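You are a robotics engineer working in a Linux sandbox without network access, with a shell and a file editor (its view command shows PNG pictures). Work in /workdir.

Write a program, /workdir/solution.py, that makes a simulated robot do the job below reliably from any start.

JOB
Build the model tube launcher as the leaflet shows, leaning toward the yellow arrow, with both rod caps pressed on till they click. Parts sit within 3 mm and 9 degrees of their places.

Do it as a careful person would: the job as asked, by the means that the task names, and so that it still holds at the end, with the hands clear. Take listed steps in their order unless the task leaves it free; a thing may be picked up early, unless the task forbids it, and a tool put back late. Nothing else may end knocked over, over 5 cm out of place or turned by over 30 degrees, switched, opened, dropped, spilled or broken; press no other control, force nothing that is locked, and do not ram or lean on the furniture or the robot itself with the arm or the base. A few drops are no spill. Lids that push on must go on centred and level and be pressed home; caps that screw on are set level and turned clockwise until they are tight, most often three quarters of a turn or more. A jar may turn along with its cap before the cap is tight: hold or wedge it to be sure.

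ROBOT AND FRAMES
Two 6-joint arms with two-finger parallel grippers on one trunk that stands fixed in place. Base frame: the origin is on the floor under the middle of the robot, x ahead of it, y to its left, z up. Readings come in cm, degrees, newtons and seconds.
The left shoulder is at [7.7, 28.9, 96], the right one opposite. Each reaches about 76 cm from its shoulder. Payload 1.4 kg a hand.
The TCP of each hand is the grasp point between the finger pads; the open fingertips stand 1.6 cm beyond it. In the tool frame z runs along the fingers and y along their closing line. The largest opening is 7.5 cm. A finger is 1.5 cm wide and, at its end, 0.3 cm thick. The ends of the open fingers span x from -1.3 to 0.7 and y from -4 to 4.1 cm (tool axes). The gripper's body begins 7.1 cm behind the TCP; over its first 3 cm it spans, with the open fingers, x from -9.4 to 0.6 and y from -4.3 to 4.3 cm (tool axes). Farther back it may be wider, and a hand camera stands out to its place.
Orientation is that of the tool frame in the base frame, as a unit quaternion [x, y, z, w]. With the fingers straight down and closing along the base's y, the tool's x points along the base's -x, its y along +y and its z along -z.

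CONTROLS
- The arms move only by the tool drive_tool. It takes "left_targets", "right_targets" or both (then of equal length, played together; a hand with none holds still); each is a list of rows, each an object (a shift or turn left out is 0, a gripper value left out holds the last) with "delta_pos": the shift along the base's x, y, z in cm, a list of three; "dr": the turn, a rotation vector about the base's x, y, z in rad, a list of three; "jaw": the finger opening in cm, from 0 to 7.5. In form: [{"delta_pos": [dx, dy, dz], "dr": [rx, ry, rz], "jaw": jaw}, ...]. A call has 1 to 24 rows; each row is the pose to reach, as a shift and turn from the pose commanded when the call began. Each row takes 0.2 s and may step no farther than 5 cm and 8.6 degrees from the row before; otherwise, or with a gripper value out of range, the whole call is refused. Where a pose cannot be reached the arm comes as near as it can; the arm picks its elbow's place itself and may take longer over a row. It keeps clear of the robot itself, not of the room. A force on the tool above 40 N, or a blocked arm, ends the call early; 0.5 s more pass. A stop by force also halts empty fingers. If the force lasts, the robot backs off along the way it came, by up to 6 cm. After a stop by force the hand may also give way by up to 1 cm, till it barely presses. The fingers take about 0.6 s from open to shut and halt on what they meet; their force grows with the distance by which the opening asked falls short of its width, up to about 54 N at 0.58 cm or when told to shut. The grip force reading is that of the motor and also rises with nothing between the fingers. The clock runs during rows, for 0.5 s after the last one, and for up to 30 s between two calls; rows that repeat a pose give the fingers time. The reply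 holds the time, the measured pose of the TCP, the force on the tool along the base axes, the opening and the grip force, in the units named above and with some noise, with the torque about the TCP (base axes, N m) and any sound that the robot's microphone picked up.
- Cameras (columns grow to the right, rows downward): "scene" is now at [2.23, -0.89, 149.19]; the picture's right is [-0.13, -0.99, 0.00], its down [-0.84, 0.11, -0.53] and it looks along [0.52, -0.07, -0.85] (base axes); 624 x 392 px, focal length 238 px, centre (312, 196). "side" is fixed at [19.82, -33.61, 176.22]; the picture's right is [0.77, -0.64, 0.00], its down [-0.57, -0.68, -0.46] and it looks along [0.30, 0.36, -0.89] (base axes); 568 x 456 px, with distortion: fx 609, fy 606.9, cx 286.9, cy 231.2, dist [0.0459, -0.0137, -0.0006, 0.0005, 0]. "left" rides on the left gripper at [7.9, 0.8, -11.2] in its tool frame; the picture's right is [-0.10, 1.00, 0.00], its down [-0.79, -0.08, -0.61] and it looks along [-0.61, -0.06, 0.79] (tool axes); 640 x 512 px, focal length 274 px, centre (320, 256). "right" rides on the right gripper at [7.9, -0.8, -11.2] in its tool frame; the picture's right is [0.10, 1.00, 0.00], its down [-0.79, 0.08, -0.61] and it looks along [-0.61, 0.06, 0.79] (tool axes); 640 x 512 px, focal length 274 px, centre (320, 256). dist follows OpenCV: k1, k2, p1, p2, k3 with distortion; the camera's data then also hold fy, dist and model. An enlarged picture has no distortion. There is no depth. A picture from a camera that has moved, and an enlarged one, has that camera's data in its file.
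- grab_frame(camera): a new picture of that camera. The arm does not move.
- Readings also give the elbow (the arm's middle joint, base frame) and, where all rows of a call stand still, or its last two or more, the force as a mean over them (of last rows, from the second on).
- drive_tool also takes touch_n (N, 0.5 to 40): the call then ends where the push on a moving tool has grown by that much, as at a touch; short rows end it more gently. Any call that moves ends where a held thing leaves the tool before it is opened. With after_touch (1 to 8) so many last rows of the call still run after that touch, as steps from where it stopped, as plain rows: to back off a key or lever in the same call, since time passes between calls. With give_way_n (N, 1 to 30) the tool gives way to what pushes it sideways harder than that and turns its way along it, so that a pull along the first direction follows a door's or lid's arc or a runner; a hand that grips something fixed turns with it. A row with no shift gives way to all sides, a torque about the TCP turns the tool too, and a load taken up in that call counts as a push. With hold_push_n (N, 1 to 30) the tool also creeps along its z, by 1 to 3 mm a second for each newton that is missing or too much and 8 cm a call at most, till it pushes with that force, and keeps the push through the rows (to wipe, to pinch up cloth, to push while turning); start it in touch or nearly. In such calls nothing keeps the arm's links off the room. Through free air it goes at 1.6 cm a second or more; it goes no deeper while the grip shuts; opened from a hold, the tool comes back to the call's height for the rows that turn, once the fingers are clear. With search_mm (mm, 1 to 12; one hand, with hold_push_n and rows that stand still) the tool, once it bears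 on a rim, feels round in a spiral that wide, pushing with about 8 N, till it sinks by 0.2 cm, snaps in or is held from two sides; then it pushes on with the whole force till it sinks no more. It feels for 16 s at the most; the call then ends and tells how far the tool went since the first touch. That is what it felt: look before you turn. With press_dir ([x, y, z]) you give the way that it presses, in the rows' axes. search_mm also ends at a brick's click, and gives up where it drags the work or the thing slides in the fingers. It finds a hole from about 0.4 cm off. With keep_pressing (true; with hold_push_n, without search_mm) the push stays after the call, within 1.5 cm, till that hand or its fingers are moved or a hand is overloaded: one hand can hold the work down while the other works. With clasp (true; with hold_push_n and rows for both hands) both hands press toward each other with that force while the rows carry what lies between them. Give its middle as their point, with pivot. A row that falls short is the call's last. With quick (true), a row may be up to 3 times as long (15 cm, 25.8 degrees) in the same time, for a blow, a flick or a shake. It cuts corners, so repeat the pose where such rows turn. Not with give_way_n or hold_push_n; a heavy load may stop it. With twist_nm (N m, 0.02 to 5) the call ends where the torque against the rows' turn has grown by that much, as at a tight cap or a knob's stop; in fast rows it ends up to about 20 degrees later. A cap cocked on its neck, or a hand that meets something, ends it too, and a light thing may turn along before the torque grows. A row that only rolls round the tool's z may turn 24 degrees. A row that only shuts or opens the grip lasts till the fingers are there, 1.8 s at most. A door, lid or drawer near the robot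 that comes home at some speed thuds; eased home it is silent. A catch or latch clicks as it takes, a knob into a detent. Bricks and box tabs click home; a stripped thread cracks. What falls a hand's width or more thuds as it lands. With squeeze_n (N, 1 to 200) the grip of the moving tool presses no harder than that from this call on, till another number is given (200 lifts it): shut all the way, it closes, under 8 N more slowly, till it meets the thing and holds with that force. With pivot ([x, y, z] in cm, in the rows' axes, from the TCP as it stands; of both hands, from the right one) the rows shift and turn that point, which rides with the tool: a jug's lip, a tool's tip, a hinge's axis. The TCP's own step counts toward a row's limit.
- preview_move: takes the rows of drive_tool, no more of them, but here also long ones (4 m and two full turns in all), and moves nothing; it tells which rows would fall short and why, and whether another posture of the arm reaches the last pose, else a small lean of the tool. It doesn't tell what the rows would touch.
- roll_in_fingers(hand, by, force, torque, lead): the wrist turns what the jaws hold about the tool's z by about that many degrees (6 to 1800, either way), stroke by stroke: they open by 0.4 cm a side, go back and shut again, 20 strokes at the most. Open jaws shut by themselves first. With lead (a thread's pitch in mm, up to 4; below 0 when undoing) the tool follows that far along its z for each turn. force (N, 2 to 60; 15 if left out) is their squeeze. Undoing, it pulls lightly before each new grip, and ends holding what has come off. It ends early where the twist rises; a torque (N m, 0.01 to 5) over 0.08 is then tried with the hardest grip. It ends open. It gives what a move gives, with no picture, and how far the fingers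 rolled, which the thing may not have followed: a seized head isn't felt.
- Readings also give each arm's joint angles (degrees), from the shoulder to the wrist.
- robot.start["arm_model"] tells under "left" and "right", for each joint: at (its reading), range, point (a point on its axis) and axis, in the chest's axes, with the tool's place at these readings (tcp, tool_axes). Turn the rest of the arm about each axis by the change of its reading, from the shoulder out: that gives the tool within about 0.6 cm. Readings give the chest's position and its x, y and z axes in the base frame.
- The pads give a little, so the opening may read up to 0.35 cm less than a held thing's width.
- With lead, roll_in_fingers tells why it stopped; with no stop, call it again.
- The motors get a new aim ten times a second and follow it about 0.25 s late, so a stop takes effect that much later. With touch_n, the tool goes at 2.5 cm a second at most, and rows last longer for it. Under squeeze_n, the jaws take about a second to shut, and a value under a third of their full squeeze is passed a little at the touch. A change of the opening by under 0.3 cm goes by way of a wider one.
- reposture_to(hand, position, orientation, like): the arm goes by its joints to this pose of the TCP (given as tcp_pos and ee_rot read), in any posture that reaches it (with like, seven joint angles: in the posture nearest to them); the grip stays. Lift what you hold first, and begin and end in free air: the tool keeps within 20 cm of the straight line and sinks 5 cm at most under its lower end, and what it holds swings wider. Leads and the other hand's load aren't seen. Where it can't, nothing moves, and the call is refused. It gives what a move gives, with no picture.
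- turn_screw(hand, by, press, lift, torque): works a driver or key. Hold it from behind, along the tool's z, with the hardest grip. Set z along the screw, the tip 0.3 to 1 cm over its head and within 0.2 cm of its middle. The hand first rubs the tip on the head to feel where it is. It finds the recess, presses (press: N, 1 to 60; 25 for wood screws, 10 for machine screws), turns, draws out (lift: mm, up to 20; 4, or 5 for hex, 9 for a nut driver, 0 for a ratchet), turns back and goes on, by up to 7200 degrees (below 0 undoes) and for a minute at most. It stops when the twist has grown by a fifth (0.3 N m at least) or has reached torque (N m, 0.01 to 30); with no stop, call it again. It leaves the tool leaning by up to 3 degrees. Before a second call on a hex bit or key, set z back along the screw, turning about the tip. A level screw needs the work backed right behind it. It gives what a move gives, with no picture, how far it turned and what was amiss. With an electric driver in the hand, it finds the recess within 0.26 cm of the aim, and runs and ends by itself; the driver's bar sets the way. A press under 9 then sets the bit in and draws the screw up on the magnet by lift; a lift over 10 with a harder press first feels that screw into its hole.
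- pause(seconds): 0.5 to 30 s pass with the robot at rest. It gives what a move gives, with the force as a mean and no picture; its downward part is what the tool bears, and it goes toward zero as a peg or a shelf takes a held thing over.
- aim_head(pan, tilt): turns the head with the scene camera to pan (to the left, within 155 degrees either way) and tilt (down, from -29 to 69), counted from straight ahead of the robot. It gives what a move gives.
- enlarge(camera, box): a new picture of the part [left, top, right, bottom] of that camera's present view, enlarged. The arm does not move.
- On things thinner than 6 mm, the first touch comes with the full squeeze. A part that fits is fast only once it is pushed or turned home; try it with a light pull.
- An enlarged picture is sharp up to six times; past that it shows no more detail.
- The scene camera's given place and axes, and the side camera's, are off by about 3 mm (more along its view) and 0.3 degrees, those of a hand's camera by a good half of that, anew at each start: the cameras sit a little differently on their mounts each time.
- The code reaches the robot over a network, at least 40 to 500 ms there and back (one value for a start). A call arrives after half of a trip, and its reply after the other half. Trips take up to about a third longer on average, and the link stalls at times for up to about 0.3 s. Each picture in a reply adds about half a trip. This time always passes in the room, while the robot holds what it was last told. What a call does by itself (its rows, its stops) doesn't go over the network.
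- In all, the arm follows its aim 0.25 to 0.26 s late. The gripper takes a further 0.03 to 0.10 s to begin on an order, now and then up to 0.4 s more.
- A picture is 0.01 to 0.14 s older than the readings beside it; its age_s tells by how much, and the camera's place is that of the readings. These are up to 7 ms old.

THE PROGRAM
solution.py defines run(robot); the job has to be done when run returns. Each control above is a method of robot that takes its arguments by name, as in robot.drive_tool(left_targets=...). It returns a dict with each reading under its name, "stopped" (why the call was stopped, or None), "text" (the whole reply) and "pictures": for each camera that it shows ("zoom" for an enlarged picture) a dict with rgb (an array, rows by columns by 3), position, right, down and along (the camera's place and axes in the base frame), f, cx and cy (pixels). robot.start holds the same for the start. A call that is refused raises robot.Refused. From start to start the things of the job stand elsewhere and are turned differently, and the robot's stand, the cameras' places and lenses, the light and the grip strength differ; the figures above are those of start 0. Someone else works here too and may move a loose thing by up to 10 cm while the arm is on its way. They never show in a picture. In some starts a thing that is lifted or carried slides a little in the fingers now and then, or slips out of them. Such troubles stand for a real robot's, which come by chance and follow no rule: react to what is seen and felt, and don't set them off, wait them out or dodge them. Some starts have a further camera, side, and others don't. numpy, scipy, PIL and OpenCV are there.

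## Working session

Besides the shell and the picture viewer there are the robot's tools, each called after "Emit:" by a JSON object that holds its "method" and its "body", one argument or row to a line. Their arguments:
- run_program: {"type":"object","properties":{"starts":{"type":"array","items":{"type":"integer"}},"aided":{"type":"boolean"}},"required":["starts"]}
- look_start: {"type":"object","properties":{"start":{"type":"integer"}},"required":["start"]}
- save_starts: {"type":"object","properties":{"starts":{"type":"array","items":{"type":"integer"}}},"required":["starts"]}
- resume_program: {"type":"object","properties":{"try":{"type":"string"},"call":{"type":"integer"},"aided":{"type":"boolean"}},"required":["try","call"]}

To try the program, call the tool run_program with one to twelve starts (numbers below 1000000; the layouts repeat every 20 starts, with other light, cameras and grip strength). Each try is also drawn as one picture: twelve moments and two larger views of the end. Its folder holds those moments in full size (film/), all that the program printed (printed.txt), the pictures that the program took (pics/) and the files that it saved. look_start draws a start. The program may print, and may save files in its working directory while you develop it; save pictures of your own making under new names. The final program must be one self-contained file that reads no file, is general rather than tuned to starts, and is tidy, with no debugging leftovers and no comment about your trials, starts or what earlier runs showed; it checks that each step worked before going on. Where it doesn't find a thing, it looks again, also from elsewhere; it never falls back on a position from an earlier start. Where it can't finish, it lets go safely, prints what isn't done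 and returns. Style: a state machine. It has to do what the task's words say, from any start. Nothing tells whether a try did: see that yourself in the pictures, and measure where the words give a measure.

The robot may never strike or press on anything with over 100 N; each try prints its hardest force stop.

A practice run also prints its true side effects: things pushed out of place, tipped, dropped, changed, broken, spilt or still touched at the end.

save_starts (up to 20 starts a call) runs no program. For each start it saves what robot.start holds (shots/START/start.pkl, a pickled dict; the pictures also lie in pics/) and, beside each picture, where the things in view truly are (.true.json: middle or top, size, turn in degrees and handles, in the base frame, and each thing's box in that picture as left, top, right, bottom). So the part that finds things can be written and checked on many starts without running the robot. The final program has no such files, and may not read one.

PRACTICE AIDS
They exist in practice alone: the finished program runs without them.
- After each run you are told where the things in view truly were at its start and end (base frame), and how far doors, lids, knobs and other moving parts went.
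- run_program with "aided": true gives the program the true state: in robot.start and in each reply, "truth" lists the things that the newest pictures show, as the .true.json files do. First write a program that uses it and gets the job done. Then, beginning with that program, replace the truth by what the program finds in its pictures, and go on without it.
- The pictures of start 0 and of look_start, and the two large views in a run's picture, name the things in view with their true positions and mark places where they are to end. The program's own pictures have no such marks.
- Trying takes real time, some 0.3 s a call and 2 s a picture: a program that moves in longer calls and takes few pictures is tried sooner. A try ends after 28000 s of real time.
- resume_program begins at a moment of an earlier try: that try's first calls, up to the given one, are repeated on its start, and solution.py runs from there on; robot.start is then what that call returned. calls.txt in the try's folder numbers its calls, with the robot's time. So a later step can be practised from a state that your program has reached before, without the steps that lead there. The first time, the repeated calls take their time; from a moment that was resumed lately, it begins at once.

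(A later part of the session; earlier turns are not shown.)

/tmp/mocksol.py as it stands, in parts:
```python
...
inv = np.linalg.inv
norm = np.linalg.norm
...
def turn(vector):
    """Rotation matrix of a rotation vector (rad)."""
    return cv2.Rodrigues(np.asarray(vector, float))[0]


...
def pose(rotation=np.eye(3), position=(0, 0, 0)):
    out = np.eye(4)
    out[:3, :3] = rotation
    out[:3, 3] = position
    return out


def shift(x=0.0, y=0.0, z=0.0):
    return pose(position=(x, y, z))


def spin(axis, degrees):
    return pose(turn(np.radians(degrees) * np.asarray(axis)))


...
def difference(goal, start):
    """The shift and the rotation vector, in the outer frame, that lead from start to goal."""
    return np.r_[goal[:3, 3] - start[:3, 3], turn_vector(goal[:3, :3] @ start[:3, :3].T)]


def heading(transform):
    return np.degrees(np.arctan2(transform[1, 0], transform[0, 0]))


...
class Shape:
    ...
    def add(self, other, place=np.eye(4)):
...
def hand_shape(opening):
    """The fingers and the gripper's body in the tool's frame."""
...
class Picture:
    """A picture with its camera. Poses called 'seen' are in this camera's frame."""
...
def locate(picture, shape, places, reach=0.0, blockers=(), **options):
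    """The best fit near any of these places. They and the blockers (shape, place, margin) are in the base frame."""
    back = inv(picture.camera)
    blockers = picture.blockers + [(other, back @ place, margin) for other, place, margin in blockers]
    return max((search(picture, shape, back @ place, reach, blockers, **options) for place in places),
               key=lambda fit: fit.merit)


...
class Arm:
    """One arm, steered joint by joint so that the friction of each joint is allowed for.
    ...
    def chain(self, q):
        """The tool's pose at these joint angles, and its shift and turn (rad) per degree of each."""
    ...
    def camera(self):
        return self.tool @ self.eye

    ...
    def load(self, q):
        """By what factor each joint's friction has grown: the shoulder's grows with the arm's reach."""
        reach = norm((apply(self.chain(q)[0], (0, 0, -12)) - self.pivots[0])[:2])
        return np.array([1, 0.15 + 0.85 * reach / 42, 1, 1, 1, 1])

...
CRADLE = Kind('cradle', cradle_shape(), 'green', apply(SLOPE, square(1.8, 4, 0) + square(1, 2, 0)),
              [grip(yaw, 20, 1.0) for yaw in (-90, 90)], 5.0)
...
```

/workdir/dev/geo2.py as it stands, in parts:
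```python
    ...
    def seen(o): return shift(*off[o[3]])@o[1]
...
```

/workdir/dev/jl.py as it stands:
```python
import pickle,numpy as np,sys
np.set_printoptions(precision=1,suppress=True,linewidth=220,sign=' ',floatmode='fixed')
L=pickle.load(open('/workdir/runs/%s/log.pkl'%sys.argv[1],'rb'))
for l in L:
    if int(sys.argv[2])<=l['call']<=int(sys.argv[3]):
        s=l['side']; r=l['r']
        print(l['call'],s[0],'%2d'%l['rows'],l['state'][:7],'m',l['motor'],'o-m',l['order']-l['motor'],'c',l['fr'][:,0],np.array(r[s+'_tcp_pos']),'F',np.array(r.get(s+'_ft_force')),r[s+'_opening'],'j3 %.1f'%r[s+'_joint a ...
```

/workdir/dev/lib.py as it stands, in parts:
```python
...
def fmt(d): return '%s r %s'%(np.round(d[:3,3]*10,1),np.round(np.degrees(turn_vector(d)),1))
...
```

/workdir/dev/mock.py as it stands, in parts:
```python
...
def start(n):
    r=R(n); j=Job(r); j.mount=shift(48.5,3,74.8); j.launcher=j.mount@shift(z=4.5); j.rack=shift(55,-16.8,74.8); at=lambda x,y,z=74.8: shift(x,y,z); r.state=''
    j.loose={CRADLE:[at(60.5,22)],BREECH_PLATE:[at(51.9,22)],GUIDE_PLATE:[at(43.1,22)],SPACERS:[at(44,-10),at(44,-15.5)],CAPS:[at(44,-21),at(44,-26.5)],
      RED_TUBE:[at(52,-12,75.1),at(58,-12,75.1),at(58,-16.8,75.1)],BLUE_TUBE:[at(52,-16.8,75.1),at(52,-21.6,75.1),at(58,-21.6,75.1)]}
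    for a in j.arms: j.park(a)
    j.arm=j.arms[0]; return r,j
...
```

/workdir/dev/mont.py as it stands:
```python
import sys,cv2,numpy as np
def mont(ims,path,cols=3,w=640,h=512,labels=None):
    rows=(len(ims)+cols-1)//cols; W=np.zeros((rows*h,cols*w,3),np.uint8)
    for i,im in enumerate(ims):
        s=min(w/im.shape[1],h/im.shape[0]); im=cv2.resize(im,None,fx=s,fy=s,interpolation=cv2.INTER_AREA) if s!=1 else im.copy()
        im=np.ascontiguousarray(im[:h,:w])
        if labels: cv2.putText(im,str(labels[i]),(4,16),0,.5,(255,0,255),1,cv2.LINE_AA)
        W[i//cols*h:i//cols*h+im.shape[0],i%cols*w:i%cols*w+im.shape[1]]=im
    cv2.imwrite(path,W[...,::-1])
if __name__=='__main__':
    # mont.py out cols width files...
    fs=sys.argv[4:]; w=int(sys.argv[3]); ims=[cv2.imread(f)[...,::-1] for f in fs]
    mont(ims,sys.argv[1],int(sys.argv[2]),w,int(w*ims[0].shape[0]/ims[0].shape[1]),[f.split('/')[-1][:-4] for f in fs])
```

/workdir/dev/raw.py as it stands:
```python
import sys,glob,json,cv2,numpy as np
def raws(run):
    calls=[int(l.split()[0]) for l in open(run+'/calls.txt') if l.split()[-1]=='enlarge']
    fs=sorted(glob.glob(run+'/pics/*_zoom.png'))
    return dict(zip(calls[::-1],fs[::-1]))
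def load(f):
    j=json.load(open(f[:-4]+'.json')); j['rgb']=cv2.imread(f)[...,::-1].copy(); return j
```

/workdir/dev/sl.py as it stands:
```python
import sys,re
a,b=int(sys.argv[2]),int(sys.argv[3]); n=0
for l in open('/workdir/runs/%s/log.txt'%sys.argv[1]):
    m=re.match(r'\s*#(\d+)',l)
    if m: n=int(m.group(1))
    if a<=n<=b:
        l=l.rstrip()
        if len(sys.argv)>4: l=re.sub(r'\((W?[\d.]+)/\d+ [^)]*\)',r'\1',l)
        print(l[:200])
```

View /workdir/pics/m0.png

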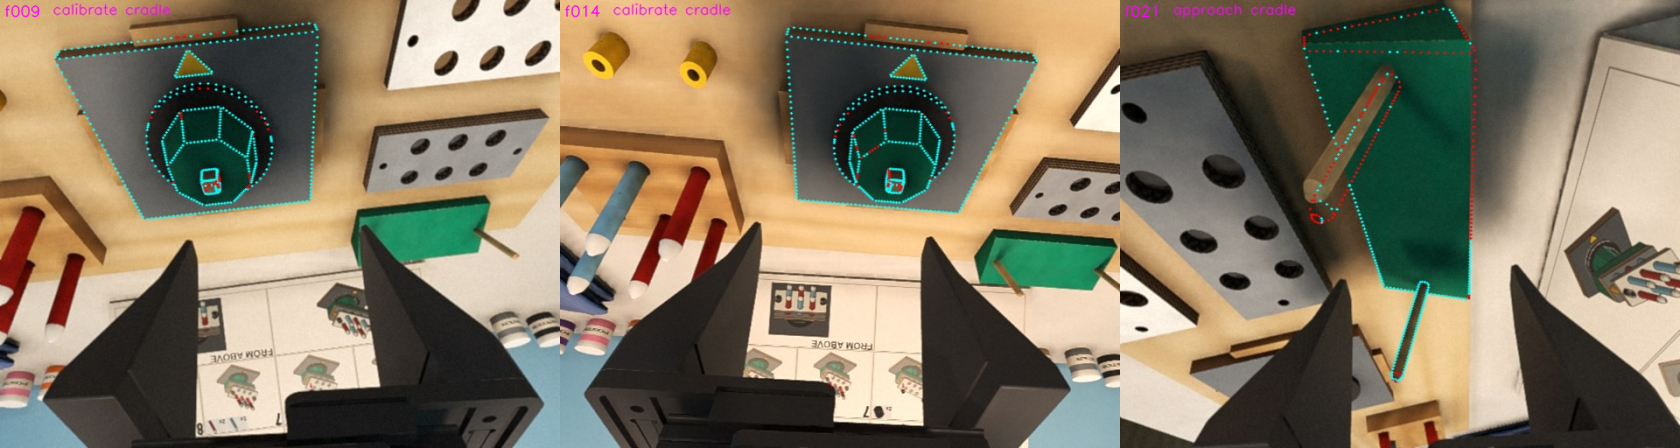

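```bash
cd /workdir; for s in 17 18 19 20 21 22 23 24 25 26; do echo == $s; grep -A1 "choose" runs/018_start$s/log.txt | grep " see " | head -8 | sed -n '1,4p;6p;8p' | sed 's/.*(/(/' | tr '\n' ' '; echo; done; head -30 dev/ana7.py
```

```text
== 17
(0.97/353 0.3 -2.1 -1.2 r -0.1 -0.2 -0.4) (0.98/319 -0.6 0.2 -2.3 r -0.3 0 0.0) (1.00/103 -2.4 -1.1 -2.4 r 0.0 0 0) (0.98/101 -2.0 -2.4 -3.7 r 0.1 0.2 0.0) (0.90/88 -3.0 2.2 -4.5 r 0.1 0.4 0.0) (0.92/131 0.8 2.3 -2.1 r 0.3 0 0) 
== 18
(0.97/353 1.2 4.9 -4.9 r -0.3 -0.5 0.0) (1.00/325 0.9 6.0 -3.9 r -0.3 -0.2 0.3) (0.99/104 4.5 2.2 0.5 r -0.3 0 0.0) (1.00/104 6.3 -2.1 1.1 r -0.3 0.1 0.0) (0.88/84 7.1 -3.4 0.9 r -0.4 0.2 0) (0.92/134 4.8 -4.1 0.6 r -0.2 0.2 0.0) 
== 19
(0.57/211 -1.2 11.5 -4.7 r 2.1 -0.6 -0.2) (0.51/186 -1.2 13.4 -3.4 r 2.5 -0.5 -0.4) (0.54/200 -1.2 13.6 -3.3 r 2.7 -0.6 -0.4) (0.55/195 -1.6 14.0 -5.9 r 1.9 -0.1 0.8) (0.49/178 -1.5 6.2 -7.1 r 2.8 -0.5 -0.3) (0.57/209 -1.4 11.6 -4.9 r 2.0 -0.5 -0.1) 
== 20
(0.97/354 0.3 2.0 -3.1 r 0.1 -0.1 -0.3) (0.98/320 0 4.1 -2.3 r 0.0 0.0 -0.1) (0.96/101 -1.5 0.2 -1.1 r -0.2 0.2 0) (0.93/96 -1.7 -1.4 -1.1 r -0.2 0.2 0) (0.83/81 -2.3 0.9 -2.4 r -0.2 0.3 0.0) (0.94/131 1.7 -2.6 -2.2 r -0.2 -0.3 0) 
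== 21
(0.96/352 4.8 -7.0 1.7 r 0.3 0.7 -0.3) (0.98/320 2.2 -2.4 1.3 r 0.5 0.7 0.1) (0.97/100 -2.2 -0.3 -1.3 r -0.2 -0.1 0.0) (0.94/97 -2.4 -1.5 -1.8 r -0.1 0.1 0) (0.86/83 -3.3 -0.7 -2.6 r -0.3 0.3 0) (0.90/129 0.5 -2.1 -2.0 r -0.1 -0.2 0) 
== 22
(0.97/355 1.6 -3.5 1.4 r 0.0 0 -0.1) (0.98/320 0.7 -1.5 -0.3 r 0.0 0.1 0.1) (0.98/103 9.8 3.1 1.3 r -0.3 -0.1 0.0) (0.96/101 12.3 -0.3 1.6 r -0.2 0 0.0) (0.91/86 13.5 -2.5 1.2 r -0.4 0.2 0.0) (0.94/138 8.4 -3.3 2.0 r -0.1 0.0 0.0) 
== 23
(0.95/350 2.9 -5.3 -0.4 r 0.1 0.1 -0.5) (1.00/325 -1.3 1.0 0.1 r -0.4 -0.1 -0.1) (0.98/103 -1.6 1.5 -1.7 r 0.0 0.1 0.0) (0.94/97 -1.3 0.4 -2.7 r 0.2 0.2 0) (0.87/85 -1.5 2.3 -4.0 r -0.1 0.4 0.0) (0.94/134 1.1 2.1 -1.4 r 0.4 -0.4 0) 
== 24
(0.97/356 1.0 -5.5 0.0 r 0.4 0.3 -0.5) (0.97/316 -0.2 0.2 -0.2 r 0.3 0.3 0.0) (0.97/102 3.6 2.7 1.8 r -0.5 -0.2 0.0) (0.96/101 3.7 0.5 2.5 r -0.4 -0.2 0.0) (0.91/88 3.0 -1.7 2.1 r -0.7 -0.1 0.0) (0.97/141 3.3 -5.9 1.3 r -0.5 0 0) 
== 25
(0.97/356 -0.4 4.7 -2.0 r -0.2 -0.3 -0.2) (0.99/322 2.0 5.5 -3.2 r -0.1 -0.2 -0.1) (1.00/105 2.7 1.1 -0.2 r -0.2 -0.1 0) (0.99/102 3.8 -1.3 -0.4 r -0.2 0.1 0) (0.94/89 4.1 -3.0 -1.3 r -0.5 0.3 0.0) (0.92/132 4.1 -3.1 -1.9 r -0.2 -0.1 0) 
== 26
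(0.97/352 6.5 -10.1 4.6 r -0.2 0.7 0) (0.98/319 3.3 -4.4 4.5 r 0.1 0.4 0.4) (0.94/99 2.1 1.8 -0.8 r -0.2 0.0 0.0) (0.95/100 2.6 -0.2 -1.3 r -0.1 0.2 0) (0.82/80 2.8 -1.0 -2.1 r -0.2 0.1 0.0) (0.87/126 2.5 -1.8 -0.2 r -0.1 -0.3 0.0) 
import pickle,sys
for f in('p1_geom','p2_models','p3_fit','p4_arm'): exec(open(f+'.py').read())
np.set_printoptions(precision=2,suppress=True,linewidth=170,sign=' ',floatmode='fixed')
class R: start=pickle.load(open('../shots/0/start.pkl','rb'))
L=pickle.load(open(sys.argv[1]+'/log.pkl','rb')); h=sys.argv[2]; a=Arm(R,h); T=[];O=[]
for e in L:
    if e['side']!=h or e['call']<int(sys.argv[3]): continue
    J=np.degrees(a.chain(e['q'])[1]); J[:3]/=100; r=e['r']
    T.append(J.T@np.r_[r.get(h+'_mean force',r[h+'_ft_force']),r[h+'_moment']]); O.append(e['order']-e['q'])
T=np.array(T);O=np.array(O)
for j in range(6):
    p=np.polyfit(np.radians(O[:,j]),T[:,j],1); print(j,p,np.std(T[:,j]-np.polyval(p,np.radians(O[:,j]))).round(3),np.corrcoef(O[:,j],T[:,j])[0,1].round(2))
```

```bash
cd /workdir/dev; cat > cal1.py <<'E'
from lib import *
run='018_start19'
F=pickle.load(open(f'/workdir/runs/{run}/fits.pkl','rb')); R=raws('/workdir/runs/'+run)
import time
for f in F:
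    if not f['state'].startswith('approach'): continue
    pic=Picture(load(R[f['call']])); pic.camera=f['camera']; pic.blockers=[(hand_shape(f['opening']),inv(f['eye']),.12)]
    P=pic.camera@f['expected']; out=''
    for reach,sig in ((1.5,(1,1,1,.7,.7,.7)),(2.5,(1,1,1,1,1,1)),(3,(1.5,1.5,1.5,1.5,1.5,1.5))):
        t=time.time(); fit=locate(pic,CRADLE.shape,[P],reach,sigma=sig); out+=' | %.2f %s %.1fs'%(fit.share,fmt(inv(P)@fit.place),time.time()-t)
    fit=locate(pic,CRADLE.shape,[shift(*d)@P for d in np.vstack([np.eye(3),-np.eye(3)])*1.3],1.5,sigma=(1,1,1,1,1,1)); out+=' | %.2f %s'%(fit.share,fmt(inv(P)@fit.place))
    print(f['call'],out)
E
python3 cal1.py
```

```text
21  | 0.57 [-1.2 11.5 -4.7] r [ 2.1 -0.6 -0.2] 0.2s | 0.49 [-1.4  7.4 -6.8] r [ 2.8 -0.5 -0.2] 0.1s | 0.51 [-1.3  7.6 -6.5] r [ 3.  -0.7 -0.2] 0.1s | 0.95 [-1.5 12.  -6.2] r [-0.2 -0.3  0.2]
28  | 0.51 [-1.2 13.4 -3.4] r [ 2.5 -0.5 -0.4] 0.1s | 0.48 [-1.8  6.7 -7.9] r [ 2.4 -0.1 -0.2] 0.1s | 0.48 [-1.6  7.4 -6.9] r [ 2.8 -0.5 -0.3] 0.1s | 0.96 [-1.6 11.8 -6.3] r [-0.2 -0.2  0.1]
35  | 0.54 [-1.2 13.6 -3.3] r [ 2.7 -0.6 -0.4] 0.2s | 0.48 [-1.6  7.7 -6.7] r [ 3.  -0.6 -0.3] 0.1s | 0.50 [-1.6  7.9 -6.4] r [ 3.2 -0.7 -0.4] 0.1s | 0.96 [-1.7 11.9 -6.5] r [-0.2 -0.2  0.1]
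42  | 0.55 [-1.6 14.  -5.9] r [ 1.9 -0.1  0.8] 0.2s | 0.47 [-1.3  6.5 -7.1] r [ 2.8 -0.7 -0.2] 0.1s | 0.48 [-1.2  6.9 -6.7] r [ 3.1 -0.7 -0.2] 0.1s | 0.96 [-1.4 12.1 -6.2] r [-0.2 -0.2  0.1]
49  | 0.57 [-0.5 11.3 -4.6] r [ 1.7 -0.6 -0.2] 0.1s | 0.49 [-0.6  6.8 -6.1] r [ 2.7 -1.  -0.3] 0.1s | 0.50 [-0.6  6.9 -6. ] r [ 2.8 -1.  -0.2] 0.1s | 0.93 [-0.7 12.  -5.5] r [-0.3 -0.4  0.1]
56  | 0.49 [-1.5  6.2 -7.1] r [ 2.8 -0.5 -0.3] 0.2s | 0.47 [-1.5  6.2 -7.2] r [ 2.7 -0.4 -0.3] 0.1s | 0.49 [-1.5  6.3 -6.9] r [ 2.9 -0.6 -0.3] 0.1s | 0.96 [-1.6 11.1 -6.4] r [-0.3 -0.2  0.1]
63  | 0.55 [-1.  13.8 -2.7] r [ 2.8 -0.8 -0.3] 0.2s | 0.49 [-1.5  7.1 -6.9] r [ 2.8 -0.6 -0.3] 0.1s | 0.50 [-1.5  7.3 -6.7] r [ 2.9 -0.6 -0.3] 0.1s | 0.97 [-1.6 11.9 -6.2] r [-0.2 -0.3  0.2]
70  | 0.57 [-1.4 11.6 -4.9] r [ 2.  -0.5 -0.1] 0.1s | 0.48 [-1.6  6.9 -7. ] r [ 2.7 -0.6 -0.2] 0.1s | 0.47 [-1.6  7.1 -6.7] r [ 3.  -0.7 -0.2] 0.1s | 0.95 [-1.6 12.2 -6.1] r [-0.2 -0.2  0.2]
```

```bash
cd /workdir/dev; cat > cal2.py <<'E'
from lib import *
from scipy.optimize import least_squares
class R0: start=pickle.load(open('../shots/0/start.pkl','rb'))
TR={'cradle':[(60.5,22)],'breech':[(51.9,22)],'guide':[(43.1,22)],'spacer':[(44,-10),(44,-15.5)],'rod':[(44,-21),(44,-26.5)],'red':[(52,-12),(58,-12),(58,-16.8)],'blue':[(52,-16.8),(52,-21.6),(58,-21.6)]}
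def data(run):
    F=pickle.load(open(f'/workdir/runs/{run}/fits.pkl','rb')); S=pickle.load(open(sorted(glob.glob(f'/workdir/runs/{run}/state*.pkl'))[0],'rb'))
    class R: start=S['start']
    D={}
    for side in('left','right'):
        a=Arm(R,side); rows=[]; seen=set()
        for f in F:
            if f['side']!=side or f['share']<.7: continue
            st=f['state'].split()
            if st[0]=='calibrate': T=shift(48.5,3,74.8); full=1
            elif st[0]=='approach':
                p=(f['camera']@f['seen']); xy=min(TR[st[1]],key=lambda q:norm(p[:2,3]-q)); full=st[1] in('cradle','breech','guide')
                if norm(p[:2,3]-xy)>2.5: continue
                T=shift(*xy,74.8+.3*(st[1] in('red','blue')))@spin(Z,round(heading(p)/180)*180 if full else heading(p))
            elif st[0] in('carry','check') and f['stack'] and f['built']<7 and f['call'] not in seen: T=shift(48.5,3,79.3); full=.5; seen.add(f['call'])
            else: continue
            rows.append(dict(q=f['q'],eye=f['eye'],seen=f['seen'],T=T,full=full,st=f['state'],eye0=a.eye))
        for r in rows: r['eye']=rows[-1]['eye']
        D[side]=(a,rows)
    return D,S
def resid(a,rows,p,W=True):
    out=[]
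    for r in rows:
        cam=shift(*p[12:15])@a.chain(r['q']+p[:6])[0]@pose(turn(np.radians(p[9:12])),p[6:9])@r['eye']; d=difference(cam@r['seen'],r['T'])
        w=np.r_[[10]*3,np.array([57.3*3]*3)*({1:[1,1,1],.5:[.7,.7,.2],0:[0,0,0]}[r['full']])]
        out.append(d*w)
    return np.array(out)
if __name__=='__main__':
  for run in sys.argv[1:]:
    D,S=data(run); print(run,'head mount err',(S['mount'][:3,3]-(48.5,3,74.8))*10,'%.2f'%heading(S['mount']))
    for side,(a,rows) in D.items():
        if len(rows)<5: continue
        for name,sig in(('joint',[5]*6+[1e-4]*9),('j+toolxyz',[3]*6+[1]*3+[1e-4]*6),('j+tool6',[3]*6+[1]*3+[2]*3+[1e-4]*3),('j+base',[3]*6+[1e-4]*6+[1]*3)):
            sig=np.array(sig); s=least_squares(lambda x:np.r_[resid(a,rows,x*sig).ravel(),x],np.zeros(15)); p=s.x*sig; e=resid(a,rows,p)
            print('  ',side,len(rows),'%-10s'%name,'rms mm %.1f deg %.2f'%(np.sqrt((e[:,:3]**2).sum(1).mean()),np.sqrt((e[:,3:]**2).sum(1).mean())/3),p[sig>1e-3])
E
python3 cal2.py 018_start17 018_start22 018_start24 018_start26
```

```text
018_start17 head mount err [-3.57  4.25  3.79] -0.18
   left 12 joint      rms mm 2.0 deg 0.34 [-0.11  0.31 -0.07  0.44  0.61  0.37]
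   left 12 j+toolxyz  rms mm 1.9 deg 0.34 [-0.02  0.18  0.2   0.28  0.64  0.51  0.04  0.11 -0.01]
   left 12 j+tool6    rms mm 1.8 deg 0.33 [-0.2   0.15  0.28  0.16  0.32  0.24 -0.03  0.06 -0.02 -0.04  0.41 -0.12]
   left 12 j+base     rms mm 1.5 deg 0.34 [ 0.05 -0.54  0.63  0.62  0.66  0.57  0.35 -0.01 -0.31]
   right 28 joint      rms mm 3.6 deg 0.34 [ 0.   -1.42  1.79 -2.06 -1.5  -0.44]
   right 28 j+toolxyz  rms mm 1.9 deg 0.23 [ 0.11 -0.12 -0.06 -2.36 -1.42 -0.82  0.82 -0.49 -0.52]
   right 28 j+tool6    rms mm 1.7 deg 0.24 [ 0.35  0.01 -0.   -2.48 -0.32 -0.61  0.75 -0.41 -0.56 -1.05  0.72 -0.14]
   right 28 j+base     rms mm 1.2 deg 0.25 [-0.48  0.51 -0.38 -2.59 -2.15 -1.25 -1.17 -0.32  0.33]
018_start22 head mount err [-3.47  2.38  3.35] -0.14
   left 12 joint      rms mm 1.3 deg 0.27 [ 0.12 -0.49  1.01 -0.93  0.87  1.44]
   left 12 j+toolxyz  rms mm 1.2 deg 0.26 [ 0.14 -0.17  0.81 -1.05  0.88  1.41  0.02 -0.08 -0.17]
   left 12 j+tool6    rms mm 1.1 deg 0.25 [ 0.08  0.04  0.55 -0.87  0.73  0.96 -0.   -0.14 -0.22 -0.26  0.11 -0.39]
   left 12 j+base     rms mm 1.3 deg 0.25 [ 0.05 -0.36  0.44 -0.53  0.86  1.36 -0.16 -0.01 -0.15]
   right 26 joint      rms mm 5.8 deg 0.46 [-1.2   2.96 -3.58  4.49 -0.78 -3.18]
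   right 26 j+toolxyz  rms mm 3.5 deg 0.55 [-1.5   1.19 -0.83  4.69 -1.09 -3.04 -1.3   0.74  0.6 ]
   right 26 j+tool6    rms mm 2.7 deg 0.33 [-2.1   2.2  -2.52  6.88 -3.69 -1.78 -1.35  0.37  0.38  1.29 -3.66 -0.9 ]
   right 26 j+base     rms mm 1.5 deg 0.30 [-0.07  0.3   0.18  4.93  0.29 -1.96  2.16  0.34 -0.01]
018_start24 head mount err [ 0.63 -0.72 -1.01] 0.07
   left 11 joint      rms mm 2.3 deg 0.37 [-0.76 -1.21  2.07 -2.17 -2.73 -5.91]
   left 11 j+toolxyz  rms mm 1.9 deg 0.34 [-0.7  -0.68  1.53 -2.22 -2.69 -5.93  0.09 -0.18 -0.23]
   left 11 j+tool6    rms mm 1.6 deg 0.29 [-0.75 -0.2   0.89 -1.73 -2.89 -4.15  0.08 -0.08 -0.33 -0.58  0.04  1.87]
   left 11 j+base     rms mm 1.8 deg 0.26 [-1.01 -0.76  0.45 -1.14 -2.75 -6.17 -0.47 -0.06 -0.36]
   right 26 joint      rms mm 5.6 deg 0.40 [-1.86  3.03 -3.43  4.97 -1.63  1.36]
   right 26 j+toolxyz  rms mm 3.3 deg 0.63 [-1.22  1.47 -0.57  4.82 -2.07  2.23 -1.6  -0.18  0.58]
   right 26 j+tool6    rms mm 2.8 deg 0.37 [-1.79  2.64 -2.45  7.06 -4.14  1.54 -1.61 -0.36  0.26  0.49 -3.39  0.8 ]
   right 26 j+base     rms mm 1.3 deg 0.30 [ 0.36  0.53  0.32  5.32 -0.45  3.39  2.45 -0.61  0.05]
018_start26 head mount err [-4.1   2.49  3.11] -0.03
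   left 12 joint      rms mm 5.3 deg 0.64 [ 0.35 -2.34  4.12 -4.54  0.37  2.59]
   left 12 j+toolxyz  rms mm 3.9 deg 0.54 [ 0.26 -0.72  2.7  -4.79  0.38  2.18  0.03 -0.55 -0.72]
   left 12 j+tool6    rms mm 3.1 deg 0.62 [ 0.36  0.17  1.36 -3.68  0.31  1.66  0.1  -0.66 -0.88 -1.07 -0.27 -0.53]
   left 12 j+base     rms mm 2.0 deg 0.35 [-0.18  0.1  -0.21 -3.05  0.23  1.92 -1.47  0.15 -0.07]
   right 24 joint      rms mm 3.2 deg 0.29 [-0.95  1.47 -1.87  2.78 -0.76  1.88]
   right 24 j+toolxyz  rms mm 2.3 deg 0.38 [-0.69  0.7  -0.37  2.73 -0.99  2.17 -0.87 -0.03  0.26]
   right 24 j+tool6    rms mm 2.1 deg 0.28 [-1.04  1.48 -1.54  4.14 -2.09  1.42 -0.9  -0.09  0.06 -0.09 -1.99  0.66]
   right 24 j+base     rms mm 1.4 deg 0.29 [ 0.07  0.36  0.14  2.88 -0.28  2.74  1.31 -0.27  0.2 ]
```

```bash
cd /workdir/dev; cat > cal3.py <<'E'
from cal2 import *
tot={}
for run in sys.argv[1:]:
    D,S=data(run)
    for side,(a,rows) in D.items():
        if len(rows)<5: continue
        out=''
        for name,sig in(('joint',[50]*6+[1e-4]*9),('wrist+base',[1e-4]*3+[50]*3+[1e-4]*6+[10]*3)):
            sig=np.array(sig); s=least_squares(lambda x:np.r_[resid(a,rows[:1],x*sig).ravel(),x],np.zeros(15)); p=s.x*sig; e=resid(a,rows[1:],p)
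            out+=' | %s rms %.1f max %.1f mm, deg %.2f max %.2f'%(name,np.sqrt((e[:,:3]**2).sum(1).mean()),norm(e[:,:3],axis=1).max(),np.sqrt((e[:,3:]**2).sum(1).mean())/3,norm(e[:,3:],axis=1).max()/3)
        print(run[-2:],side[0],out)
        for r,x in zip(rows[1:],e): tot.setdefault((side,r['st']),[]).append(x)
for k,v in tot.items(): print(k,np.mean(v,0)/[1,1,1,3,3,3],np.std(v,0)[:3])
E
python3 cal3.py 018_start{17,18,20,21,22,23,24,25,26}
```

```text
17 l  | joint rms 2.3 max 3.4 mm, deg 0.43 max 0.86 | wrist+base rms 2.0 max 2.5 mm, deg 0.43 max 0.87
17 r  | joint rms 6.7 max 11.3 mm, deg 0.26 max 0.79 | wrist+base rms 2.5 max 3.8 mm, deg 0.25 max 0.75
18 l  | joint rms 4.1 max 5.9 mm, deg 0.38 max 0.58 | wrist+base rms 2.3 max 5.2 mm, deg 0.35 max 0.59
18 r  | joint rms 5.9 max 8.2 mm, deg 0.15 max 0.45 | wrist+base rms 3.1 max 4.2 mm, deg 0.14 max 0.44
20 l  | joint rms 3.1 max 5.7 mm, deg 0.26 max 0.53 | wrist+base rms 2.1 max 3.5 mm, deg 0.41 max 0.66
20 r  | joint rms 2.6 max 3.4 mm, deg 0.18 max 0.59 | wrist+base rms 2.6 max 3.5 mm, deg 0.20 max 0.64
21 l  | joint rms 2.8 max 5.0 mm, deg 0.53 max 0.77 | wrist+base rms 2.3 max 3.7 mm, deg 0.49 max 0.67
21 r  | joint rms 3.3 max 5.3 mm, deg 0.11 max 0.26 | wrist+base rms 2.9 max 3.9 mm, deg 0.12 max 0.29
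22 l  | joint rms 1.9 max 2.8 mm, deg 0.27 max 0.51 | wrist+base rms 1.7 max 2.5 mm, deg 0.25 max 0.54
22 r  | joint rms 11.0 max 14.8 mm, deg 0.16 max 0.46 | wrist+base rms 3.3 max 4.3 mm, deg 0.16 max 0.54
23 l  | joint rms 2.4 max 3.8 mm, deg 0.46 max 0.62 | wrist+base rms 2.3 max 3.6 mm, deg 0.46 max 0.60
23 r  | joint rms 3.6 max 5.8 mm, deg 0.26 max 0.72 | wrist+base rms 2.6 max 4.1 mm, deg 0.15 max 0.46
24 l  | joint rms 3.6 max 6.0 mm, deg 0.43 max 0.67 | wrist+base rms 2.9 max 4.0 mm, deg 0.54 max 0.82
24 r  | joint rms 8.4 max 12.2 mm, deg 0.26 max 0.76 | wrist+base rms 2.9 max 4.1 mm, deg 0.16 max 0.48
25 l  | joint rms 4.7 max 7.7 mm, deg 0.51 max 1.14 | wrist+base rms 2.5 max 4.5 mm, deg 0.42 max 1.15
25 r  | joint rms 6.0 max 8.4 mm, deg 0.36 max 0.96 | wrist+base rms 5.7 max 9.1 mm, deg 0.20 max 0.54
26 l  | joint rms 6.5 max 11.9 mm, deg 0.57 max 0.83 | wrist+base rms 2.3 max 4.5 mm, deg 0.47 max 0.79
26 r  | joint rms 4.7 max 7.5 mm, deg 0.18 max 0.64 | wrist+base rms 2.9 max 3.6 mm, deg 0.18 max 0.68
('left', 'approach cradle') [ 0.37 -0.56 -0.46 -0.04 -0.03 -0.21] [0.88 1.93 0.59]
('left', 'carry cradle') [-0.64 -1.47  0.46 -0.28  0.04 -0.02] [1.2  0.88 0.24]
('left', 'check cradle') [ 0.02 -0.43  0.92 -0.29  0.04 -0.  ] [1.08 0.73 0.43]
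('left', 'approach breech plate') [ 0.2   1.69 -1.    0.01  0.08 -0.01] [1.03 1.23 0.65]
('left', 'carry breech plate') [ 0.2  -0.62  1.69 -0.19 -0.08 -0.  ] [1.39 1.26 1.  ]
('left', 'check breech plate') [ 0.8  -0.42  0.99 -0.17  0.04  0.04] [1.1 0.9 0.4]
('left', 'approach guide plate') [-0.19 -0.03 -1.43 -0.08  0.17 -0.19] [0.59 0.93 0.29]
('left', 'check guide plate') [ 0.84 -0.52 -0.01 -0.44  0.21  0.25] [1.44 1.37 1.73]
('right', 'approach spacer') [-0.52  0.14 -1.9   0.    0.    0.  ] [1.15 1.25 0.66]
('right', 'carry spacer') [-0.59  0.92  0.89  0.16  0.02  0.14] [0.94 0.96 1.34]
('right', 'check spacer') [-0.26  1.01  1.61  0.18  0.01  0.1 ] [0.24 0.86 1.35]
('right', 'approach rod cap') [-1.21 -0.39 -2.68  0.    0.    0.  ] [1.83 1.23 0.7 ]
('right', 'carry rod cap') [-0.84  1.29  1.26  0.22 -0.06  0.26] [0.74 0.94 1.13]
('right', 'check rod cap') [ 0.22  0.36  1.44  0.19 -0.01  0.14] [0.64 0.58 1.34]
('right', 'approach red tube') [ 0.85 -1.78 -1.62  0.    0.    0.  ] [1.2  1.74 0.77]
('right', 'approach blue tube') [-0.29 -2.02 -2.11  0.    0.    0.  ] [1.52 1.66 0.76]
('left', 'carry guide plate') [ 0.22 -0.77  0.44 -0.12  0.01  0.25] [1.21 0.61 0.22]
```

```bash
cd /workdir; python3 dev/sl.py 018_start18 335 392 | cut -c1-170; echo; python3 dev/sl.py 018_start23 212 236 | cut -c1-170; python3 dev/jl.py 018_start23 218 226
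```

```text
  #336 see -5.8 0.3 -10.4 r 0.0 -0.4 0.4  (0.92/132 -0.3 -0.6 -1.6 r -0.1 0.2 0)
#339 carry open 1.15
  #342 obs -8.1 -0.4 70.3 r 0 3.5 0  (0.83/114 -5.0 -0.3 -0.2 r -0.1 3.4 0.0) (0.64/734 1.1 -0.9 1.5 r -0.2 -0.3 -0.2) h0.93
  #344 obs 0 -1.1 51.7 r -0.2 0.3 0.2  (0.80/109 0 -0.1 0.1 r -0.1 0 0) (0.61/705 0.3 0.8 -0.2 r 0.1 -0.5 0.1) h0.90
  #346 obs -1.0 -0.9 46.0 r -0.5 0.4 0.4  (0.84/106 0 -0.1 0 r 0 0 0.0) (0.60/698 0.5 0.4 -0.1 r 0.1 -0.4 0.3) h0.88
  #348 obs -1.5 -1.7 56.4 r -0.5 0.9 -0.1  (0.81/112 -1.2 -0.1 -0.1 r -0.1 0.9 0.0) (0.62/714 -0.7 1.2 1.7 r 0.0 -0.4 0.4) h0.86
  #350 obs -0.5 -1.4 50.8 r -0.1 0.2 0.0  (0.80/111 0 -0.1 -0.1 r 0 0 0.0) (0.62/728 0.9 -0.3 -0.3 r 0 -0.4 -0.1) h0.91
  #352 obs -0.8 -1.2 45.8 r -0.6 0.3 0.1  (0.85/108 0 -0.1 0.1 r 0 0 0.0) (0.62/712 0.7 0.7 0.1 r 0.1 -0.5 0.5) h0.88
  #354 obs -0.1 -0.3 59.3 r -0.2 0.7 -0.6  (0.78/109 -1.4 -0.2 0 r -0.2 0.9 0.0) (0.61/701 -0.8 0.9 1.3 r 0 -0.3 0.5) h0.83
  #356 obs -1.0 -0.3 49.8 r -0.1 0.3 -0.1  (0.77/107 0 0 0.0 r 0.0 0 0.0) (0.60/700 0.9 0.1 -0.2 r 0.0 -0.3 0.1) h0.91
  #358 obs -0.7 -1.0 45.5 r -0.3 0.3 0.0  (0.83/105 0 0 0 r 0.0 0 0.0) (0.61/708 0.3 0.2 0.0 r 0 -0.2 0.4) h0.81
  #360 obs 2.7 -1.9 56.1 r -0.2 -2.1 -0.4  (0.84/116 2.7 0.3 0.2 r 0.2 -1.9 0.0) (0.62/718 -0.6 1.1 1.4 r 0 -0.2 0.4) h0.87
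  #362 obs -0.6 -0.1 49.6 r 0 0.0 0.1  (0.81/111 0 -0.1 0 r 0 0 0.0) (0.61/707 1.1 -0.2 -0.4 r 0.1 -0.4 0.1) h0.84
  #364 obs -0.7 0.1 45.6 r -0.4 -0.3 0.3  (0.82/104 0 0 0 r 0 0 0.0) (0.63/730 0.1 -0.1 -0.2 r -0.1 0.0 0.3) h0.84
  #366 obs -2.5 -1.6 56.0 r -0.1 0.9 -0.1  (0.83/115 -0.6 -0.1 0 r 0 0.4 0.0) (0.62/721 -0.1 0.8 1.6 r -0.1 -0.7 0.4) h0.86
  #368 obs -1.7 -0.7 49.2 r -0.3 0 0.3  (0.79/109 0 0 0.0 r 0.0 0 0.0) (0.61/711 0.4 -0.2 -0.8 r 0.1 -0.2 0) h0.87
  #370 obs -1.7 -0.5 48.7 r -0.1 0.2 0.2  (0.85/118 0 0 0 r 0 0 0.0) (0.62/716 0.6 0.4 0.6 r 0.0 -0.4 0.2) h0.88
  #372 obs -1.2 -0.4 45.5 r -0.2 -0.1 0.4  (0.88/110 0 0 0 r 0.0 0 0.0) (0.62/718 0.1 0.3 -0.1 r 0 -0.1 0.3) h0.86
Trouble: the blue tube does not go in
#372 recover blue tube t=717 open 1.15
#373 carry open 1.15
  #375 obs 3.2 0.4 71.4 r 0 -2.4 -0.2  (0.83/111 3.6 0.4 0.4 r 0.2 -2.5 0.0) (0.62/704 -0.4 -0.3 1.3 r 0 -0.3 0.3) h0.91
  #377 obs -1.1 -1.2 50.2 r -0.5 0.2 -0.1  (0.77/104 0 -0.1 0 r 0 0.0 0) (0.62/710 1.2 0.4 -0.1 r 0.0 -0.7 0.3) h0.86
  #379 obs -1.1 -0.2 41.6 r -0.2 0.3 -0.1  (0.78/94 0 0 0 r 0 0.0 0) (0.61/698 -0.2 0.2 0.4 r 0 -0.1 0.4) h0.84
  #381 obs -1.4 -0.3 18.2 r -0.4 0.4 0.1  (0.69/75 0 -0.1 0.0 r -0.1 0 0) (0.58/632 1.1 0.9 -1.6 r 0.1 -0.3 0.1) h0.91
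  #383 obs -1.6 -0.6 13.1 r -0.5 0.4 0.1  (0.74/82 0 0 0.0 r 0.0 0 0.0) (0.58/631 0.4 0.2 0.2 r 0 -0.5 -0.1) h0.89
  #385 obs -1.3 -0.3 12.4 r 0 0.3 0.2  (0.69/75 0 0 0.4 r 0 0.0 0) (0.59/642 0.3 -0.6 0.4 r -0.1 0 0) h0.89
  #387 obs -2.4 -1.5 4.8 r -0.5 0.9 0.2  (0.81/79 0 0 -0.4 r 0.0 0.0 0.0) (0.57/623 0.3 0.3 -0.1 r 0.2 -0.7 0.3) h0.87
  #389 obs -1.0 -0.9 0.9 r -0.8 0.4 -0.1  (0.84/77 0 0 -0.1 r 0 0 0.0) (0.55/591 -0.2 0.2 -0.1 r 0.2 -0.4 0.7) h0.77
  #392 check  (0.53/638 -0.5 0.8 2.7 r -0.3 -0.1 -0.4) h0.84 (0.84/107 0 -1.1 -1.8 r -0.4 0 0) (W0.49/67 0 -0.2 8.2 r 0.2 0.0 0.0)
#392 choose  t=755
#392 review

  #212 obs 0.1 -0.1 1.4 r 0 0.2 0.2  (0.84/54 -0.9 0 0.4 r 0.1 0.3 0) (0.64/474 -1.5 -0.1 0.0 r 0.2 0.1 0) h1.00
#212 press
  #213 push [ 1.96  4.83 -8.53] felt None
  #214 heard 'snap'
  #214 push [  2.84   6.21 -11.06] felt None
  #215 push [ 0.00  0.00  0.00] felt None
  #218 check  (0.67/459 -0.5 2.1 -0.8 r 0.2 0 0.6) h1.00 (0.86/82 0.1 -0.1 0.7 r 0.1 0.0 0.0) (W0.28/27 0 -0.2 -0.4 r 0.1 0.0 0.0)
#218 choose red tube t=412
  #220 see -26.5 -1.8 -45.4 r 0.6 0.3 0  (0.94/134 1.1 2.1 -1.4 r 0.4 -0.4 0)
  #222 see -6.0 -0.3 -10.7 r 0 0.0 -0.1  (0.90/131 0.3 2.2 -0.4 r -0.1 -0.1 0.0)
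Trouble: the fingers do not get round the red tube
#226 recover red tube t=428 open 3.39
#226 survey
   loose {'red tube': [[51.5, -11.9, 75.4, 0], [57.5, -16.7, 75.4, 0], [57.5, -11.9, 75.4, 0]], 'blue tube': [[51.5, -21.5, 75.4, 0], [51.5, -16.7, 75.4, 0], [57.5, -21.5
#230 choose red tube t=435
  #233 see -27.9 -3.3 -44.2 r -0.2 0.2 -0.3  (0.91/130 0.7 5.4 -1.1 r 0.3 -0.5 0.0)
  #235 see -5.2 1.2 -10.4 r 0 -0.1 -0.1  (0.93/134 0.5 -1.5 -0.3 r 0.0 -0.1 0)
219 r 18 approac m [  22.8   34.5   82.2   36.6  100.7   20.9] o-m [-0.3  1.4  0.6 -0.9 -0.4 -0.2] c [ 0.0 -0.4 -0.2 -0.0  0.1  0.1] [ 51.4 -12.6  88.8] F [ 0.7 -0.7  1.8] 3.39   
221 r 12 approac m [  23.2   37.2   87.7   28.0  100.5   21.0] o-m [ 0.2  1.4  1.3 -1.7 -0.3  0.1] c [ 0.0 -0.4 -0.2 -0.0  0.1  0.1] [ 51.5 -12.2  84.7] F [-0.2 -0.4  1.3] 3.39   
223 r  6 approac m [  23.1   38.3   88.6   25.7  100.5   21.1] o-m [ 0.1  1.5  1.1 -1.2  0.1  1.0] c [ 0.0 -0.4 -0.2 -0.0  0.1  0.1] [ 51.7 -12.1  83.6] F [-0.2  0.0  1.0] 3.39   
224 r  4 approac m [  23.0   38.2   89.3   25.6  100.5   21.0] o-m [ 0.1 -0.3  0.3  0.0  0.1  0.2] c [ 0.0 -0.4 -0.2 -0.0  0.1  0.1] [ 51.3 -12.4  83.2] F [ 1.8  0.7 -0.3] 3.39   
225 r  4 approac m [  23.0   38.3   88.0   26.1  100.5   21.0] o-m [ 0.0 -0.4 -0.6  0.9  0.0  0.2] c [ 0.0 -0.4 -0.2 -0.0  0.1  0.1] [ 51.8 -12.2  83.9] F [-0.8 -0.5  0.1] 3.39   
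226 r 13 approac m [  23.0   34.3   82.6   35.6  100.5   21.0] o-m [ 0.0 -2.1 -1.3  1.5  0.1  0.1] c [ 0.0 -0.4 -0.2 -0.0  0.1  0.1] [ 51.6 -12.3  88.9] F [-1.1 -0.5 -1.0] 3.39   
```

```bash
cd /workdir; r=runs/018_start18; python3 - <<'E'
import cv2,numpy as np
r='runs/018_start18/'
ims=[cv2.imread(r+'f%03d.jpg'%n) for n in (344,346,348,364,372,375)]
print(ims[0].shape)
cv2.imwrite('pics/m0.png',np.vstack([np.hstack(ims[:3]),np.hstack(ims[3:])]))
E
python3 dev/jl.py 018_start18 343 380 | cut -c1-170
```

```text
(512, 640, 3)
343 r 16 insert  m [  52.5   14.1  112.7    7.3  129.9   34.6] o-m [-0.3  1.2  1.2 -1.9  1.4 -0.9] c [ 0.1 -0.3 -0.2  0.1  0.1  0.0] [ 40.2   0.1  94.0] F [ 0.2  1.6  1.5
345 r 10 insert  m [  52.4   15.0  113.1    6.0  129.8   34.1] o-m [-0.5  1.4  1.4 -2.6 -1.2 -0.7] c [ 0.1 -0.3 -0.2  0.1  0.1  0.0] [ 40.4   0.2  93.4] F [-2.3 -0.7  4.6
347 r  8 insert  m [  53.2   13.1  112.8    7.9  130.4   34.8] o-m [ 0.5 -1.9 -1.4  1.5  1.3  1.1] c [ 0.1 -0.3 -0.2  0.1  0.1  0.0] [ 39.8   0.3  94.6] F [ 0.1 -0.7 -2.5
349 r 12 insert  m [  52.7   13.7  114.3    4.9  130.4   34.0] o-m [-0.2  1.3  0.9 -1.7  0.2 -1.0] c [ 0.1 -0.3 -0.2  0.1  0.1  0.0] [ 40.1   0.1  93.9] F [-0.8  0.8  1.6
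351 r  9 insert  m [  52.5   14.6  114.5    3.6  130.2   33.3] o-m [-0.5  1.5  1.2 -2.2 -1.2 -0.6] c [ 0.1 -0.3 -0.2  0.1  0.1  0.0] [ 40.4   0.2  93.4] F [-2.6  0.5  3.4
353 r  8 insert  m [  53.5   12.3  114.2    5.5  130.9   34.2] o-m [ 0.3 -1.6 -1.4  1.5  1.0  0.8] c [ 0.1 -0.3 -0.2  0.1  0.1  0.0] [ 39.7   0.3  94.9] F [ 1.0 -0.1 -2.1
355 r 13 insert  m [  52.8   13.4  115.9    2.0  130.3   32.9] o-m [-0.2  1.0  1.1 -1.6 -0.9 -1.1] c [ 0.1 -0.3 -0.2  0.1  0.1  0.0] [ 40.2   0.2  93.8] F [ 0.4  1.2  1.9
357 r  9 insert  m [  52.5   13.9  116.3    0.7  130.1   32.2] o-m [-0.4  1.6  1.1 -2.2 -1.1 -0.9] c [ 0.1 -0.3 -0.2  0.1  0.1  0.0] [ 40.4   0.1  93.4] F [-2.6 -1.1  4.1
359 r  8 insert  m [  53.4   12.2  115.9    2.8  131.0   32.8] o-m [ 0.5 -2.0 -1.4  1.5  1.0  0.9] c [ 0.1 -0.3 -0.2  0.1  0.1  0.0] [ 39.8   0.2  94.6] F [-0.5 -0.2 -1.8
361 r  9 insert  m [  52.2   13.6  114.3    4.7  128.8   33.2] o-m [-0.2  1.1 -1.6  1.7 -1.0  1.0] c [ 0.1 -0.3 -0.2  0.1  0.1  0.0] [ 40.2   0.2  93.8] F [-2.7 -2.8 -1.3
363 r  7 insert  m [  52.0   14.3  114.4    3.9  128.6   32.4] o-m [-0.5  1.5  1.2 -2.1 -1.1 -0.5] c [ 0.1 -0.3 -0.3  0.1  0.1  0.0] [ 40.4   0.2  93.4] F [-2.5 -0.3  4.5
365 r 10 insert  m [  52.7   12.3  114.0    6.5  128.7   33.3] o-m [ 0.4 -1.7 -2.1  2.1  0.1  1.0] c [ 0.1 -0.3 -0.3  0.1  0.1  0.0] [ 39.7   0.2  94.5] F [ 0.5 -0.7 -2.4
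367 r 10 insert  m [  52.3   13.4  115.3    3.5  129.0   32.2] o-m [-0.3  1.0  0.5 -1.0  1.3 -0.8] c [ 0.1 -0.3 -0.3  0.1  0.1  0.0] [ 40.2   0.0  93.7] F [-0.5  0.3  1.8
369 r  4 insert  m [  52.1   13.3  115.2    3.4  128.5   32.4] o-m [-0.2 -0.2 -1.7  1.7 -0.8  1.1] c [ 0.1 -0.3 -0.3  0.1  0.1  0.0] [ 40.2   0.1  93.7] F [-1.9 -1.1 -2.0
371 r  7 insert  m [  51.9   13.9  115.3    2.6  128.3   31.7] o-m [-0.5  1.6  0.9 -2.0 -0.9 -0.5] c [ 0.1 -0.3 -0.3  0.1  0.2  0.0] [ 40.4   0.1  93.4] F [-3.1 -0.3  3.8
373 r  9 recover m [  53.2   10.9  114.1    7.5  129.1   33.1] o-m [ 0.4 -1.5 -1.7  1.3  1.4  0.6] c [ 0.1 -0.3 -0.3  0.1  0.2  0.0] [ 39.3   0.1  95.3] F [ 0.0 -1.2 -2.3
374 r 20 carry b m [  53.0   10.7  113.1    9.0  129.1   33.3] o-m [-0.3  1.1  1.0 -1.6 -1.0 -0.9] c [ 0.1 -0.3 -0.3  0.1  0.2  0.0] [ 39.4   0.1  95.8] F [ 0.7  1.1  1.1
376 r  7 insert  m [  51.4   13.9  112.3    8.4  126.8   33.1] o-m [-0.4  1.1 -1.5 -1.2 -1.4 -0.9] c [ 0.1 -0.3 -0.3  0.1  0.2  0.0] [ 40.3   0.0  93.9] F [-2.2 -1.8 -0.2
378 r 10 insert  m [  50.8   14.8  112.8    6.5  125.9   32.4] o-m [-0.2  1.0  1.3 -2.0 -0.8 -0.8] c [ 0.1 -0.3 -0.3  0.1  0.1  0.0] [ 40.7   0.0  93.1] F [-0.3  0.2  1.6
380 r 11 insert  m [  49.6   18.2  114.1    1.1  124.8   31.1] o-m [-0.3  1.0  1.1 -1.7 -0.8 -0.9] c [ 0.1 -0.3 -0.3  0.1  0.1  0.0] [ 41.7   0.1  90.9] F [-0.3  1.5  1.4
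```

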